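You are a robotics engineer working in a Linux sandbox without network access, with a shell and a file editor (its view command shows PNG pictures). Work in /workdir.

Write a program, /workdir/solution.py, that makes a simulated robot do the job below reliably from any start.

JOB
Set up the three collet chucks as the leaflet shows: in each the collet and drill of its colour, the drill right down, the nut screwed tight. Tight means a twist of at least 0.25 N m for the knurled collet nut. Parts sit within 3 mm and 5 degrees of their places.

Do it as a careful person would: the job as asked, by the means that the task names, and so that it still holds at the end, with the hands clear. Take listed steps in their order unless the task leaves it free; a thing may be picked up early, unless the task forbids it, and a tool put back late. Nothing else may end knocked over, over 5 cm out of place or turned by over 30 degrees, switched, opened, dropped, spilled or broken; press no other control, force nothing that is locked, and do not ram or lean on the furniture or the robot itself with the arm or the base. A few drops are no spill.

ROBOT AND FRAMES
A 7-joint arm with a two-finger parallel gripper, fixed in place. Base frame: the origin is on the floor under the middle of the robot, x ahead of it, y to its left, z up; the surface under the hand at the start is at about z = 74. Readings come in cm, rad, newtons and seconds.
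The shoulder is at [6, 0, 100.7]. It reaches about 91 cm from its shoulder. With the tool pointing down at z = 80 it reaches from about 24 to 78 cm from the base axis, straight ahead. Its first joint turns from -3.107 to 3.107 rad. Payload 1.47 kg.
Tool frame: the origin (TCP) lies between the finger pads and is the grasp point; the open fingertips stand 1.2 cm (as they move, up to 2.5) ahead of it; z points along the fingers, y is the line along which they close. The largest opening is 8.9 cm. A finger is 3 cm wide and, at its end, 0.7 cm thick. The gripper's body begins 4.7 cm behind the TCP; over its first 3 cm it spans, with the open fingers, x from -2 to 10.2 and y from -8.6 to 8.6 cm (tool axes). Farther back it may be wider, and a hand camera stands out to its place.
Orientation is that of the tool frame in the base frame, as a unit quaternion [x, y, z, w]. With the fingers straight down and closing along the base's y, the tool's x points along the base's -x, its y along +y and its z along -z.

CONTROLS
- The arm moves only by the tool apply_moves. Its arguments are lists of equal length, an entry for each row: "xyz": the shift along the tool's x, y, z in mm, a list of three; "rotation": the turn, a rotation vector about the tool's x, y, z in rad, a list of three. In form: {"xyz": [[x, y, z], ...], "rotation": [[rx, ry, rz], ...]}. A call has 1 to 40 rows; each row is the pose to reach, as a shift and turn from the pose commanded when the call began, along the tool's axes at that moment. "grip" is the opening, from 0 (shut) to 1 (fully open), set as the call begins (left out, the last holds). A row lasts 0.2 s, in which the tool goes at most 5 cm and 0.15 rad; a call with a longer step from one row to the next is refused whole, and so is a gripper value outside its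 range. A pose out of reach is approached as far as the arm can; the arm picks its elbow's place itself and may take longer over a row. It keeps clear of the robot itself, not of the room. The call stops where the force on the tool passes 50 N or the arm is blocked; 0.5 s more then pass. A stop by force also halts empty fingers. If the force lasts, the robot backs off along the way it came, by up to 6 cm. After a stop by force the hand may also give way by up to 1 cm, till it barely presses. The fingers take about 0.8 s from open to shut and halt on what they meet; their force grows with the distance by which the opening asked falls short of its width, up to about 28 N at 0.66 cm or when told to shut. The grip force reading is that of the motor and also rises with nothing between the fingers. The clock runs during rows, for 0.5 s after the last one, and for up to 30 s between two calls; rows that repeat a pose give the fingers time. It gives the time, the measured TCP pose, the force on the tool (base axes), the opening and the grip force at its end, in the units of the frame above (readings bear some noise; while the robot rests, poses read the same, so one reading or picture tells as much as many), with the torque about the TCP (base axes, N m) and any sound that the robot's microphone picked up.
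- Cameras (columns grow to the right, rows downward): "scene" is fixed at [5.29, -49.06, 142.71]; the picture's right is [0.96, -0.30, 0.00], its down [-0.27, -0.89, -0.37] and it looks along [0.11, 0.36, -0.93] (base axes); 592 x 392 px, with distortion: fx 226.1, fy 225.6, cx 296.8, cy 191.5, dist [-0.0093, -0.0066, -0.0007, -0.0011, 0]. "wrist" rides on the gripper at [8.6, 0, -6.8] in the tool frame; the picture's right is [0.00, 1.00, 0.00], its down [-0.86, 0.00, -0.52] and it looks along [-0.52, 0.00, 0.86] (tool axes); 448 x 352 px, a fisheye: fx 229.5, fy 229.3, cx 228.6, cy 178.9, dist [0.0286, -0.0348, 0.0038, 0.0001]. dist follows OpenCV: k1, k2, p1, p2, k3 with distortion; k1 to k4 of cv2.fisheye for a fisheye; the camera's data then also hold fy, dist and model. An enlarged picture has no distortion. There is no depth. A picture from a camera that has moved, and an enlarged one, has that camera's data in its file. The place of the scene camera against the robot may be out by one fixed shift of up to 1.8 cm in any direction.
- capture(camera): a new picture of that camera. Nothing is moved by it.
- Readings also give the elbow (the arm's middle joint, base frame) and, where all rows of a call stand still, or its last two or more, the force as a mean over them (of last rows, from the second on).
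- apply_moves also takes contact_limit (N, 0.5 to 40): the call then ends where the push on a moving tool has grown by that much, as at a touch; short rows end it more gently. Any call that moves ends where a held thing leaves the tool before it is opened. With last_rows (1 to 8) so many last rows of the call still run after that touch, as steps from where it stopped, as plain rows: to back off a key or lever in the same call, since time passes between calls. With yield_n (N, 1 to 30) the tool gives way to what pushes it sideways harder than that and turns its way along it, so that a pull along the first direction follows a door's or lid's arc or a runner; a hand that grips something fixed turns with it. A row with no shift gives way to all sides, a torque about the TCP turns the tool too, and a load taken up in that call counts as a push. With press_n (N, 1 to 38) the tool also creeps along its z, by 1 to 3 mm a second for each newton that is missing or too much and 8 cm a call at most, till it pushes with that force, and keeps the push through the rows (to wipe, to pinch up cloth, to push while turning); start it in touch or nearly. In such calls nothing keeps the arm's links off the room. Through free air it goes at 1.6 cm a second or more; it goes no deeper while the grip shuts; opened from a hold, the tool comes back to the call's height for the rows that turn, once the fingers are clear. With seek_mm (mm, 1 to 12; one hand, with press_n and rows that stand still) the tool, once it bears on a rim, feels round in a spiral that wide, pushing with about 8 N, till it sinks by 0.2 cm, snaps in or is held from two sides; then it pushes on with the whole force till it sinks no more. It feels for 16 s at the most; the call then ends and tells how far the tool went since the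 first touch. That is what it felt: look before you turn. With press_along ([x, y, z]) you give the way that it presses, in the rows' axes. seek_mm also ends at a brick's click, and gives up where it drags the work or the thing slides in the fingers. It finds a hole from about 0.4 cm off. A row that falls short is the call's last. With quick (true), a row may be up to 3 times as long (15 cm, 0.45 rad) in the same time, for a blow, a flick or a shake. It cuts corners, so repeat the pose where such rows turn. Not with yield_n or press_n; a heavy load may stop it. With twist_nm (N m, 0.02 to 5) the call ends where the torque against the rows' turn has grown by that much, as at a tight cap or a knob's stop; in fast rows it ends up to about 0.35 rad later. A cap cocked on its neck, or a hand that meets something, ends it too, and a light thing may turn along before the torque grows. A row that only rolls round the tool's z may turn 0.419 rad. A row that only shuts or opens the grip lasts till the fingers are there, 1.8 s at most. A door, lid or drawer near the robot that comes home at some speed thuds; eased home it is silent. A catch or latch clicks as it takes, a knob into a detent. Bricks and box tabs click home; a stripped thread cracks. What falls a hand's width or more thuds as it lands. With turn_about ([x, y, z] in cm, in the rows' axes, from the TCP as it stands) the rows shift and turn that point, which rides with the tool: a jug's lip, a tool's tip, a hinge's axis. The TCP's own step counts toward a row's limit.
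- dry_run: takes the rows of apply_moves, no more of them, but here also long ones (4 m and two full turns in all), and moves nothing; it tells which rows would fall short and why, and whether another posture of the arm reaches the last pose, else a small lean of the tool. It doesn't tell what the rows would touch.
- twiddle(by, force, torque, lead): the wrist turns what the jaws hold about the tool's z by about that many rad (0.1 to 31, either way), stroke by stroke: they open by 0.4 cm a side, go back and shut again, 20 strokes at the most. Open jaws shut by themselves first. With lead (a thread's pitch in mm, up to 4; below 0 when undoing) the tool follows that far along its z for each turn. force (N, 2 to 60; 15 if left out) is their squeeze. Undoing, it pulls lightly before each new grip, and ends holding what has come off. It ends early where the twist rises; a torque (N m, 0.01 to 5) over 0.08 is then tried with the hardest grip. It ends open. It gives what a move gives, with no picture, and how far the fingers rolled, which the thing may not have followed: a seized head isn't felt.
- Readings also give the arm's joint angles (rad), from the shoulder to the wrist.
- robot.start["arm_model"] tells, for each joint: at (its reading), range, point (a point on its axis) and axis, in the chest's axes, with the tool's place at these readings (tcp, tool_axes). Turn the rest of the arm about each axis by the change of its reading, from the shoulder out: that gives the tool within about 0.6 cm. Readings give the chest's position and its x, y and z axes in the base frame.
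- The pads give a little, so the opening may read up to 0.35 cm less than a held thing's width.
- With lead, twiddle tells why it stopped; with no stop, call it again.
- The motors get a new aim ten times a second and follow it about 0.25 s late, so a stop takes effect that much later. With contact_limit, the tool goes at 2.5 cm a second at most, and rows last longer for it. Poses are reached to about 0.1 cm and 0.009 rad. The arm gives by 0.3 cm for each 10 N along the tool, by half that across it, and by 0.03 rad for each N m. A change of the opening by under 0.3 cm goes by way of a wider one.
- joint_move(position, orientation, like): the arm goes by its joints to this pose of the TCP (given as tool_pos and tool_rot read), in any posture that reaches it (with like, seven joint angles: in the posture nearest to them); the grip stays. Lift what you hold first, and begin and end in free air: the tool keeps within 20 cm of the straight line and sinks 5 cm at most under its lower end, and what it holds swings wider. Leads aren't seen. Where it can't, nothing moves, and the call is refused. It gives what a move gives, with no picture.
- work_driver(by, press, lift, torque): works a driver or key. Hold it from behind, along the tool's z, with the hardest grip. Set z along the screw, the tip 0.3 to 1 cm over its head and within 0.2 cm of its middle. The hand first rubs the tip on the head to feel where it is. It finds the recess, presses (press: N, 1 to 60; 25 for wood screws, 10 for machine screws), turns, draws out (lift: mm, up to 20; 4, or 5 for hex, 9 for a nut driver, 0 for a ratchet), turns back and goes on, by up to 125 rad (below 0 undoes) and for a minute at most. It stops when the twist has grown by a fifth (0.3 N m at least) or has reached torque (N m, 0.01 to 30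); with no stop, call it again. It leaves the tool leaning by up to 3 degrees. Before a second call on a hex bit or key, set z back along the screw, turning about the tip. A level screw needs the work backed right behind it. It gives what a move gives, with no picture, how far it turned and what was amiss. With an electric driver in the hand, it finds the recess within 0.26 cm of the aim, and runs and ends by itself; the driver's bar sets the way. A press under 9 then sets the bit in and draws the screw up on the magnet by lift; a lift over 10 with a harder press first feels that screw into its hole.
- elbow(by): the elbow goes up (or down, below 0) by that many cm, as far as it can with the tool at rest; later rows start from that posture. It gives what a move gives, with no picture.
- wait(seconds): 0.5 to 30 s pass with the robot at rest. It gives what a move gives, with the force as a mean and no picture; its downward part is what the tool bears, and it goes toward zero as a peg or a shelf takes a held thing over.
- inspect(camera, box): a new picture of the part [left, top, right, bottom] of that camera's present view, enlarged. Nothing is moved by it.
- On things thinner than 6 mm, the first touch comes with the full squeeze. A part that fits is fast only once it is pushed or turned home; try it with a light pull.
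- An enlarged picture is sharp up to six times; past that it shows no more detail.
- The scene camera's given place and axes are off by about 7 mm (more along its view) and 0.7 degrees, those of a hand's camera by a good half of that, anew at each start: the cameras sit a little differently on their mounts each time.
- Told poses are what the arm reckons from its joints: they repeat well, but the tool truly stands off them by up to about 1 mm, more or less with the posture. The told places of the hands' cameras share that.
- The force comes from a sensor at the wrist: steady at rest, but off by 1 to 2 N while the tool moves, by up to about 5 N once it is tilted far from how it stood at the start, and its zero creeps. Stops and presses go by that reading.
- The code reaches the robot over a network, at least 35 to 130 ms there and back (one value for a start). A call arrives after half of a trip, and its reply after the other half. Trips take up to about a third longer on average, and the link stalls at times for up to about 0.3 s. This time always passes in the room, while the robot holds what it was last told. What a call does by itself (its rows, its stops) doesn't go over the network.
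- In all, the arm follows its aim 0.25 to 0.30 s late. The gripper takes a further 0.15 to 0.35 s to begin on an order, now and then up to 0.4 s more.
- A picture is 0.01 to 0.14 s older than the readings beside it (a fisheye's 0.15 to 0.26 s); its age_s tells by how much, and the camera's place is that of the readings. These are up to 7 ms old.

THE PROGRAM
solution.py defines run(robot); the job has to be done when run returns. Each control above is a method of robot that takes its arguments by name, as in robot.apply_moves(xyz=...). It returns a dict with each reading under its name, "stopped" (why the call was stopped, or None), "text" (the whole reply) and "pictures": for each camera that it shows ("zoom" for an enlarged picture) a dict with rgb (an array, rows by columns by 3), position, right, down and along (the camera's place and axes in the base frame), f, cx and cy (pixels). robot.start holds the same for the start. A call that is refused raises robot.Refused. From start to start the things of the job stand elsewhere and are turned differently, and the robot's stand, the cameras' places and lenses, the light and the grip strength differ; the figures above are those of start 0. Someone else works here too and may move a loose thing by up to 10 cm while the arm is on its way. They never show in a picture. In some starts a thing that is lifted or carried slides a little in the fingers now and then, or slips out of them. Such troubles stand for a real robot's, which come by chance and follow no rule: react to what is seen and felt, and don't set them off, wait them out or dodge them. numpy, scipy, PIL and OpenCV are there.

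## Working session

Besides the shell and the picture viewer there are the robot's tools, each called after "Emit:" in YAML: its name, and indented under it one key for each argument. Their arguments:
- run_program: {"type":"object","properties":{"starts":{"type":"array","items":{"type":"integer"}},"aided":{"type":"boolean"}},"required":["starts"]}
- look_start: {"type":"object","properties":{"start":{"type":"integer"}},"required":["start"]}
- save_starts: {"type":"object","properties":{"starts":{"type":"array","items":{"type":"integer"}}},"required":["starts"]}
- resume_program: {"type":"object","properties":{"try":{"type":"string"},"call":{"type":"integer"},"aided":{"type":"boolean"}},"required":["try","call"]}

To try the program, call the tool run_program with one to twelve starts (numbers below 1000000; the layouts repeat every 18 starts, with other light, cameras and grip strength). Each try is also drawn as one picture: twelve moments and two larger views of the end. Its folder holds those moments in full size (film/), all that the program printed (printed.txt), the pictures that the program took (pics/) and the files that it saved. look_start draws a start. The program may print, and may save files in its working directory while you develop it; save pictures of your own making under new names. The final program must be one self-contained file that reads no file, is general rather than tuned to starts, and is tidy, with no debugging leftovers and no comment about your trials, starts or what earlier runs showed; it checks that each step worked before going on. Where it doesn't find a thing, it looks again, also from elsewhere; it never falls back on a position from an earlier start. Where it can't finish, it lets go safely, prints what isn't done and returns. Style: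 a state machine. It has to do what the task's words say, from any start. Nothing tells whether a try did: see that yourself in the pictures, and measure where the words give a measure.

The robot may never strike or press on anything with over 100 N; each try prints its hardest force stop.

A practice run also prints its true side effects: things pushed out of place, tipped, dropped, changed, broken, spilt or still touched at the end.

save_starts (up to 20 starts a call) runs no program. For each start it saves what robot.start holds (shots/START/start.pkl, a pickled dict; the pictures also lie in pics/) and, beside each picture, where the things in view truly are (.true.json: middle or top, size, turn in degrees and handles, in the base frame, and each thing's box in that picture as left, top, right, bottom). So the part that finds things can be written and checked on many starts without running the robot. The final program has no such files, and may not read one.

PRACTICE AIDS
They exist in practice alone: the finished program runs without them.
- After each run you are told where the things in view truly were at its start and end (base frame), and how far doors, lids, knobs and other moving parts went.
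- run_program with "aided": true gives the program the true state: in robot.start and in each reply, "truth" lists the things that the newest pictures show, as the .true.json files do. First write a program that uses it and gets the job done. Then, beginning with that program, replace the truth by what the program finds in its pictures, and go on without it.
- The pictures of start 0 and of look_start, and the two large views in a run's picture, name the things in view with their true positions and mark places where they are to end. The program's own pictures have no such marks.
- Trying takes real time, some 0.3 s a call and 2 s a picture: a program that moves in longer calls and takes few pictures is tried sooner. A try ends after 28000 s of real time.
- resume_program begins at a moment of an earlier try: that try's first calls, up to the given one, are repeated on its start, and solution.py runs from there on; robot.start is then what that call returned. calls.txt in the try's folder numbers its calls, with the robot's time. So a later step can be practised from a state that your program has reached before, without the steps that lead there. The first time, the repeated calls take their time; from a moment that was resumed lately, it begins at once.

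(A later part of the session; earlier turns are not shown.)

View /workdir/pics/m.png

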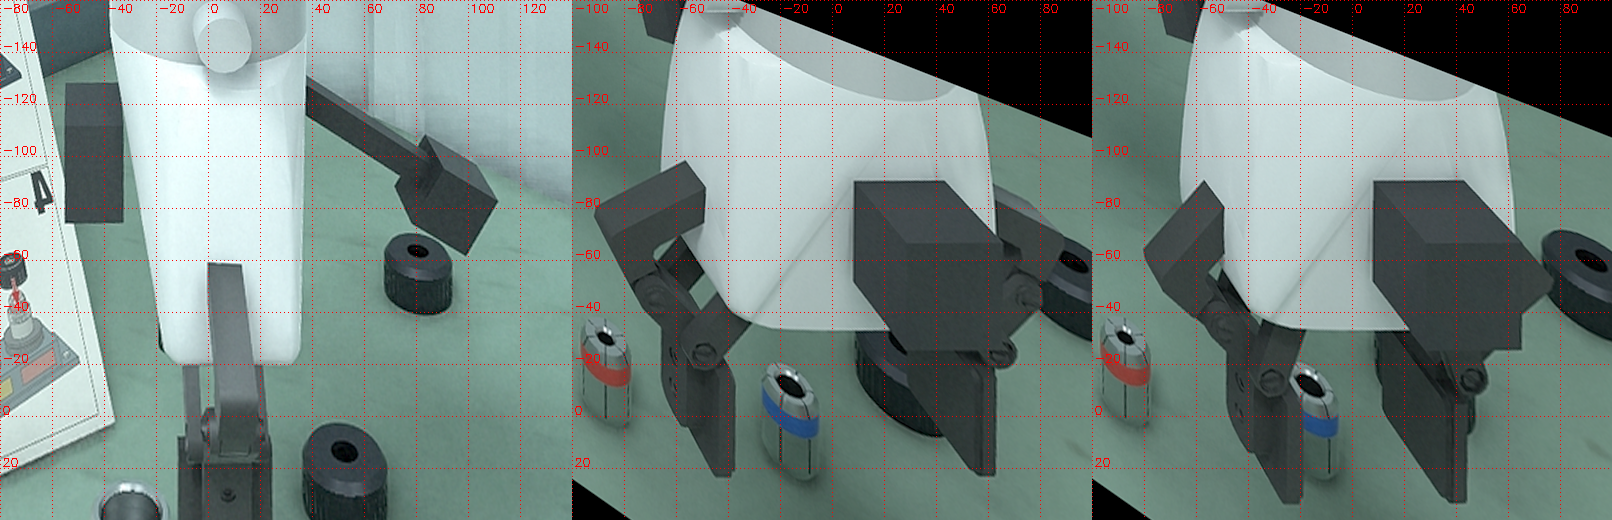

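```bash
cd /workdir && ls && cat base.py && cat geo.py
```

```text
base.py
chk.py
chucks_rough.pkl
ev.sh
fix34.npy
g1.py
g2.py
g3.py
g4.py
geo.py
lm.py
mont.py
pics
runs
shots
solution.py
start0
tri.py
import numpy as np, time, pickle
from scipy.spatial.transform import Rotation as Rot
def frame(yaw,tilt=0.0):
    """yaw: bearing of tool x (camera side). tilt>0: fingers swing toward the camera side"""
    R=np.array([[1,0,0],[0,-1,0],[0,0,-1.]])
    return Rot.from_euler('z',yaw).as_matrix()@R@Rot.from_euler('y',tilt).as_matrix()
class Arm:
    def __init__(s,robot):
        s.r=robot; s.note(robot.start if 'tool_pos' in robot.start else robot.wait(seconds=0.5)); s.log=[]; s.cp=s.p; s.cR=s.R
    def note(s,r):
        s.last=r
        if 'tool_pos' in r:
            s.p=np.array(r['tool_pos'])*10; s.R=Rot.from_quat(r['tool_rot']).as_matrix(); s.q=np.array(r['joint angles']); s.f=np.array(r['contact_force']); s.w=r['width']*10
        return r
    def move(s,p=None,R=None,step=40,hold=0,turn=0.14,**kw):
        p=s.cp if p is None else np.array(p,float); R=s.cR if R is None else R
        d=s.cR.T@(p-s.cp); rv=Rot.from_matrix(s.cR.T@R).as_rotvec()
        n=int(max(1,np.ceil(np.linalg.norm(d)/step),np.ceil(np.linalg.norm(rv)/turn)))
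        u=list(np.arange(1,n+1)/n)+[1]*hold
        t=time.time()
        r=s.note(s.r.apply_moves(xyz=[(d*k).tolist() for k in u],rotation=[(rv*k).tolist() for k in u],**kw))
        s.cp,s.cR=(s.p,s.R) if r['stopped'] or 'press_n' in kw or 'yield_n' in kw else (p,R)
        if np.linalg.norm(s.cp-s.p)>1.5 and np.linalg.norm(s.f)<2.5: s.cp,s.cR=s.p,s.R
        print('move t=%.1f'%r['t'],s.p,'err',np.round(s.p-p,2),np.round(Rot.from_matrix(s.R@R.T).as_rotvec(),4),'F',r['contact_force'],'T',r['torque'],'w',r['width'],r['grasp_force'],kw or '', s.extra(r))
        return r
    def extra(s,r):
        known=('t:','tool_pos','tool_rot','contact_force','torque:','width','grasp_force','joint angles','elbow:','chest','joints allow')
        return [l[:110] for l in r['text'].split('\n') if not l.startswith(known)][:4] or ''
    def jump(s,p,R,like=None):
        kw={} if like is None else dict(like=list(like))
        r=s.note(s.r.joint_move(position=(np.array(p)/10).tolist(),orientation=Rot.from_matrix(R).as_quat().tolist(),**kw))
        s.cp,s.cR=np.array(p,float),R
        print('jump t=%.1f'%r['t'],s.p,np.round(s.p-p,2),s.q,r['stopped'],s.extra(r))
        return r
    def pix(s,P):
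        w=s.r.start['pictures']['wrist'] if 'wrist' in s.r.start.get('pictures',{}) else dict(f=229.5,fy=229.3,cx=228.6,cy=178.9,dist=[0.0286,-0.0348,0.0038,0.0001])
        v=s.R.T@(np.array(P)-s.p)-[86,0,-68]
        c=np.array([[0,1,0],[-.856,0,-.517],[-.517,0,.856]])@v
        r=np.hypot(c[0],c[1]); th=np.arctan2(r,c[2]); k=w['dist']
        td=th*(1+k[0]*th**2+k[1]*th**4+k[2]*th**6+k[3]*th**8)
        return np.array([w['cx']+w['f']*td*c[0]/r,w['cy']+w['fy']*td*c[1]/r]),np.linalg.norm(v)
    def zoom(s,P,half,tag=''):
        (u,v),d=s.pix(P); h=max(229.5*np.arctan(half/d),29.4); w=h*448/352
        b=[max(0,u-w),max(0,v-h),min(448,u+w),min(352,v+h)]
        r=s.r.inspect(camera='wrist',box=[int(round(x)) for x in b])
        s.log.append(dict(tag=tag,pic=r['pictures']['zoom'],p=s.p,R=s.R,q=s.q,w=s.w,truth=r.get('truth'),box=b))
        return r
    def cap(s,cam='wrist',tag=''):
        r=s.r.capture(camera=cam)
        s.log.append(dict(tag=tag,pic=r['pictures'][cam],p=s.p,R=s.R,q=s.q,w=s.w,truth=r.get('truth')))
        return r
    def szoom(s,P,half,tag=''):
        if not hasattr(s,'sc'): s.sc=s.r.start['pictures'].get('scene') or s.r.capture(camera='scene')['pictures']['scene']
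        c=s.sc; v=np.array(P)/10-c['position']; z=v@c['along']
        u=c['cx']+c['f']*(v@c['right'])/z; vv=c['cy']+c['f']*(v@c['down'])/z
        h=max(c['f']*half/10/z,33); w=h*592/392
        b=[max(0,u-w),max(0,vv-h),min(592,u+w),min(392,vv+h)]
        r=s.r.inspect(camera='scene',box=[int(round(x)) for x in b])
        s.log.append(dict(tag=tag,pic=r['pictures']['zoom'],p=s.p,R=s.R,q=s.q,w=s.w,truth=r.get('truth'),box=b))
        return r
    def save(s): pickle.dump(s.log,open('log.pkl','wb'))
def truth(r,name): return [t for t in r['truth'] if t['name']==name]

def show(r,key):
    for t in r['truth']:
        if key in t['name']: print('   TRUTH',t['name'],t['centre'],'yaw',t['yaw'],'tilt',t['tilt'],t['foot_top_z'],{k:v for k,v in t.items() if k not in ('name','centre','yaw','tilt','foot_top_z','size')})
import pickle,numpy as np,cv2
from scipy.spatial.transform import Rotation as Rot
from scipy.ndimage import map_coordinates
from scipy.optimize import least_squares,minimize
class V:
    def __init__(s,c,fix=np.zeros(6)):
        s.c=c;s.set(fix);s.rgb=c['rgb'];s.m={}
    def set(s,fix):
        c=s.c;A=np.array([c['right'],c['down'],c['along']]);s.o=c['position']*10+A.T@fix[:3];s.A=Rot.from_rotvec(fix[3:]).as_matrix()@A
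    def pr(s,P):
        q=(P-s.o)@s.A.T;c=s.c;return q[...,:2]/q[...,2:]*c['f']+[c['cx'],c['cy']]
    def maps(s,b):
        if b not in s.m:
            L=cv2.GaussianBlur(np.log(s.rgb.astype(np.float32)+20),(0,0),1.0)
            gx=cv2.Sobel(L,-1,1,0)/8;gy=cv2.Sobel(L,-1,0,1)/8
            xx=(gx*gx).sum(2);yy=(gy*gy).sum(2);xy=(gx*gy).sum(2);tr=xx+yy
            n=cv2.dilate(tr,np.ones((5,5)))+8*np.median(tr)
            s.m[b]=[cv2.GaussianBlur(m/n,(0,0),b) for m in (xx-yy,2*xy)]
        return s.m[b]
    def sc(s,P,T,b=0.5):
        u=s.pr(P);t=s.pr(P+0.1*T)-u;t/=np.linalg.norm(t,axis=-1,keepdims=True)
        A,B=[map_coordinates(m,[u[...,1],u[...,0]],order=1) for m in s.maps(b)]
        return A*(t[...,1]**2-t[...,0]**2)-B*2*t[...,0]*t[...,1]
    def circ(s,c,r,a0=-np.pi,a1=np.pi,n=60):
        d=s.o-c;a=np.arctan2(d[1],d[0])+np.linspace(a0,a1,n);z=0*a
        return c+r*np.stack([np.cos(a),np.sin(a),z],1),np.stack([-np.sin(a),np.cos(a),z],1)
```

```bash
cd /workdir && cat g3.py g4.py; cat lm.py; cat mont.py; ls runs; ls shots/0 shots/0/pics; cat shots/0/pics/*scene*.true.json | head -80
```

```text
from geo import *
from mont import mont
np.set_printoptions(suppress=True,linewidth=200)
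L=pickle.load(open('runs/013_start34/log.pkl','rb'));x=np.load('fix34.npy')
def rect(v,o,e1,e2,r1,r2,s,gam=1):
    a,b=np.meshgrid(np.arange(*r1,1/s),np.arange(*r2,1/s));u=v.pr(o+a[...,None]*e1+b[...,None]*e2).astype(np.float32)
    im=cv2.remap(v.rgb[...,::-1],u[...,0],u[...,1],cv2.INTER_CUBIC);im=(255*(im/255)**gam).astype(np.uint8)
    st=5 if s>6 else 10
    for k in range(int(np.ceil(r1[0]/st))*st,int(r1[1]),st):
        X=int((k-r1[0])*s);im[::4,X]=255
        if k%(2*st)==0:cv2.putText(im,str(k),(X+2,12),0,.4,(0,255,255))
    for k in range(int(np.ceil(r2[0]/st))*st,int(r2[1]),st):
        Y=int((k-r2[0])*s);im[Y,::4]=255
        if k%(2*st)==0:cv2.putText(im,str(k),(2,Y-2),0,.4,(0,255,255))
    return im
X,Y,Z=np.eye(3)
tr=lambda i:np.array([t for t in L[i]['truth'] if t['name']==L[i]['tag']][0]['centre'])*10
a=[rect(V(L[i]['pic'],x[:6]),tr(i),Y,X,(-62,62),(-10,10),12) for i in (18,26)]
L=pickle.load(open('runs/012_start34/log.pkl','rb'))
C=np.array([609.9,-190.1,740]);e=np.array([.003,1,0]);n=np.array([1,-.003,0])
L4=pickle.load(open('runs/003_start16/pics/008_zoom.json','rb')) if 0 else None
b=[rect(V(L[12]['pic'],x[:6]),C+h*Z,e,n,(-150,147.6),(-55,55),5,.7) for h in (8,)]
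b+=[rect(V(L[4]['pic'],x[:6]),C-36*n,e,-Z,(-150,147.6),(-70,25),5,.7)]
w=min(i.shape[1] for i in a+b)
cv2.imwrite('pics/m.png',np.vstack([i[:,:w] for i in a+b]))
from geo import *
import json
np.set_printoptions(suppress=True,linewidth=200)
def load(f):
    c={k:np.array(v) if isinstance(v,list) else v for k,v in json.load(open(f+'.json')).items()};c['rgb']=cv2.imread(f+'.png')[...,::-1];return c
c=load('runs/003_start16/pics/008_zoom');v=V(c)
C=np.array([609.9,-190.1,740]);e=np.array([.003,1,0]);n=np.array([1,-.003,0]);Z=np.eye(3)[2]
W=lambda u,w,h:C+u*e+w*n+h*Z
px=np.array([(790,828),(878,889),(977,958),(978,1098),(1057,1022),(1002,1172),(1090,1084),(680,903),(882,1031),(962,1093),(961,1114),(882,1053),(793,961),(862,1014),(861,1035),(795,983)])-[592,786]
def res(x):
    v.set(np.r_[x[:3],0,0,0]);bl,bw,bh,ph,lw,l1,l0=x[3:]
    P=[W(77.4,0,96),W(0,0,96),W(-77.4,0,96),W(-bl,-bw,bh),W(-bl,bw,bh),W(-145,-45,ph),W(-145,45,ph),W(145,-45,ph)]+[W(k+s*lw,-bw,h) for k in (-77.4,0) for s,h in ((1,l1),(-1,l1),(-1,l0),(1,l0))]
    return (v.pr(np.array(P))-px).ravel()
r=least_squares(res,[0,0,0,118,39,44,8,30,35,15]);print(r.x.round(1),r.fun.round(0))
fix=np.r_[r.x[:3],0,0,0]
v=V(load('runs/003_start16/pics/001_zoom'),fix)
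px=np.array([(57,246),(395,388),(527,110),(131,18)])
def res(x):
    a=np.array([np.cos(x[2]),np.sin(x[2]),0]);b=np.cross(Z,a);o=np.array([x[0],x[1],741]);t=b*x[3]+Z*x[4]
    return (v.pr(np.array([o-x[5]*a,o+x[5]*a,o+x[5]*a+t,o-x[5]*a+t]))-px).ravel()
r=least_squares(res,[790,-200,-1.34,120,265,210]);print(r.x.round(2),r.fun.round(0))
# hand from run 004 / 012 scene zooms
L=pickle.load(open('runs/004_start16/log.pkl','rb'))
def plane(i,pts,axis,val,s=592/448):
    l=L[i];v=V(l['pic'],fix);c=v.c;o=l['R'].T@(v.o-l['p']);out=[]
    for u in np.array(pts)*s:
        d=l['R'].T@v.A.T@np.array([(u[0]-c['cx'])/c['f'],(u[1]-c['cy'])/c['f'],1]);out.append(o+d*(val-o[axis])/d[axis])
    return np.round(out).tolist()
from mont import mont
def rect(l,fix,o,e1,e2,r1,r2,s):
    v=V(l['pic'],fix);a,b=np.meshgrid(np.arange(*r1,1/s),np.arange(*r2,1/s));u=v.pr(l['p']+(np.array(o)+a[...,None]*e1+b[...,None]*e2)@l['R'].T).astype(np.float32)
    im=cv2.remap(v.rgb[...,::-1],u[...,0],u[...,1],cv2.INTER_CUBIC);im=(255*(im/255)**.7).astype(np.uint8)
    for k in range(r1[0],r1[1],20): X=int((k-r1[0])*s);im[::4,X]=(0,0,255);cv2.putText(im,str(k),(X+2,12),0,.4,(0,0,255))
    for k in range(r2[0],r2[1],20): Y=int((k-r2[0])*s);im[Y,::4]=(0,0,255);cv2.putText(im,str(k),(2,Y-2),0,.4,(0,0,255))
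    return im
X,Y,Z=np.eye(3)
print(L[15]['R'].T@(V(L[15]['pic']).o-L[15]['p']))
a=[rect(L[15],fix,[0,0,0],X,Z,(-80,140),(-160,40),2.6)]
L=pickle.load(open('runs/012_start34/log.pkl','rb'))
a+=[rect(L[i],np.zeros(6),[0,0,0],Y,Z,(-100,100),(-160,40),2.6) for i in (50,52)]
cv2.imwrite('pics/m.png',np.hstack(a))
import sys,pickle,cv2
from mont import mont
L=pickle.load(open(sys.argv[1]+'/log.pkl','rb'))
idx=eval(sys.argv[4]) if len(sys.argv)>4 else range(len(L))
ims=[]
for i in idx:
    if i>=len(L): break
    im=L[i]['pic']['rgb'][...,::-1].copy(); cv2.putText(im,'%d %s'%(i,L[i].get('tag','')),(3,14),0,0.5,(0,255,255),1); ims.append(im)
mont(ims,'pics/m.png',int(sys.argv[2]),int(sys.argv[3])); print(len(L))
import sys,cv2,numpy as np
def mont(files,out,cols=3,w=592,h=None,label=True):
    ims=[cv2.imread(f) if isinstance(f,str) else f for f in files]
    ims=[cv2.resize(i,(w,int(i.shape[0]*w/i.shape[1])),interpolation=cv2.INTER_CUBIC) for i in ims]
    h=h or max(i.shape[0] for i in ims)
    rows=(len(ims)+cols-1)//cols
    o=np.zeros((rows*h,cols*w,3),np.uint8)
    for k,i in enumerate(ims):
        i=i[:h].copy()
        if label and isinstance(files[k],str): cv2.putText(i,files[k].split('/')[-1][:-4],(3,14),0,0.5,(0,255,255),1)
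        o[k//cols*h:k//cols*h+i.shape[0],k%cols*w:k%cols*w+w]=i
    cv2.imwrite(out,o)
if __name__=='__main__':
    mont(sys.argv[4:],sys.argv[1],int(sys.argv[2]),int(sys.argv[3]))
002_start1
003_start16
004_start16
006_start16
007_start34
008_start34
009_start34
010_start1
010_start13
010_start14
010_start16
010_start3
010_start4
010_start7
010_start8
011_start16
011_start4
011_start8
012_start34
013_start34
shots/0:
pics
start.pkl

shots/0/pics:
000_scene.json
000_scene.png
000_scene.true.json
000_wrist.json
000_wrist.png
000_wrist.true.json
{"time_s": 0.0, "things": [{"name": "red-banded collet", "centre": [36.6, -42.4, 76.0], "size": [2.6, 2.6, 4.1], "yaw": 51.0, "tilt": 0, "foot_top_z": [74.0, 78.1], "box": [381, 222, 394, 233]}, {"name": "red-banded drill", "centre": [7.9, -71.7, 79.3], "size": [0.8, 0.8, 9.4], "yaw": -116.0, "tilt": 0, "foot_top_z": [74.6, 84.0], "box": [333, 374, 342, 391]}, {"name": "yellow-banded collet", "centre": [50.7, -38.7, 76.0], "size": [2.6, 2.6, 4.1], "yaw": 19.0, "tilt": 0, "foot_top_z": [74.0, 78.1], "box": [415, 198, 429, 209]}, {"name": "yellow-banded drill", "centre": [12.8, -61.9, 79.9], "size": [1.0, 1.0, 10.6], "yaw": -116.0, "tilt": 0, "foot_top_z": [74.6, 85.2], "box": [337, 323, 347, 334]}, {"name": "blue-banded collet", "centre": [34.4, -47.5, 76.0], "size": [2.6, 2.6, 4.1], "yaw": -54.0, "tilt": 0, "foot_top_z": [74.0, 78.1], "box": [382, 241, 394, 252]}, {"name": "blue-banded drill", "centre": [10.3, -66.8, 80.4], "size": [1.2, 1.2, 11.6], "yaw": -116.0, "tilt": 0, "foot_top_z": [74.6, 86.2], "box": [334, 347, 347, 364]}, {"name": "knurled collet nut", "centre": [46.9, -61.2, 75.4], "size": [4.6, 4.6, 2.9], "yaw": 89.0, "tilt": 0, "foot_top_z": [74.0, 76.9], "box": [437, 270, 459, 287]}, {"name": "knurled collet nut", "centre":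 [51.3, -48.7, 75.4], "size": [4.6, 4.6, 2.9], "yaw": 22.0, "tilt": 0, "foot_top_z": [74.0, 76.9], "box": [429, 225, 449, 241]}, {"name": "knurled collet nut", "centre": [64.5, -35.3, 75.4], "size": [4.6, 4.6, 2.9], "yaw": -102.0, "tilt": 0, "foot_top_z": [74.0, 76.9], "box": [442, 175, 461, 191]}]}
```

View /workdir/start0/pics/000_scene.png

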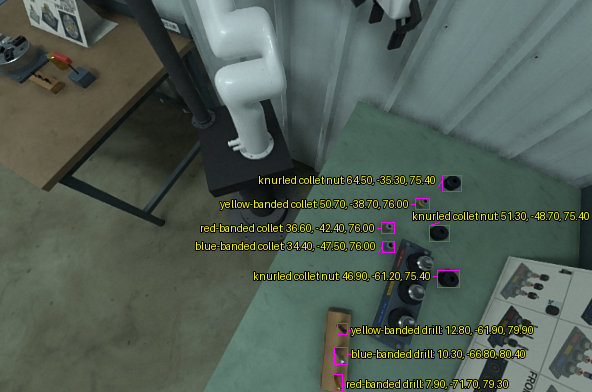

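View /workdir/start0/pics/000_wrist.png

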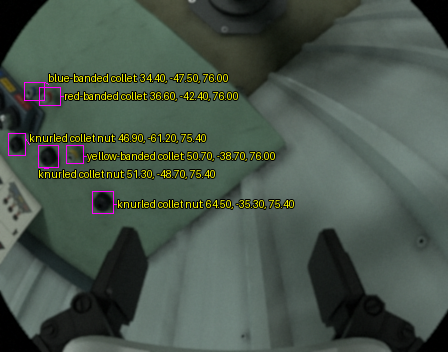

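```bash
cd /workdir && python3 lm.py runs/012_start34 6 300 "[0,1,2,3,4,5,6,7,8,9,10,11,12,13,14,15,16,17,20,24,28,32,36,40]" && cp pics/m.png pics/m1.png && python3 mont.py pics/m2.png 4 470 shots/{1,2,3,4,5,6,7,8,9,10,11,12}/pics/000_scene.png
```

```text
58
```

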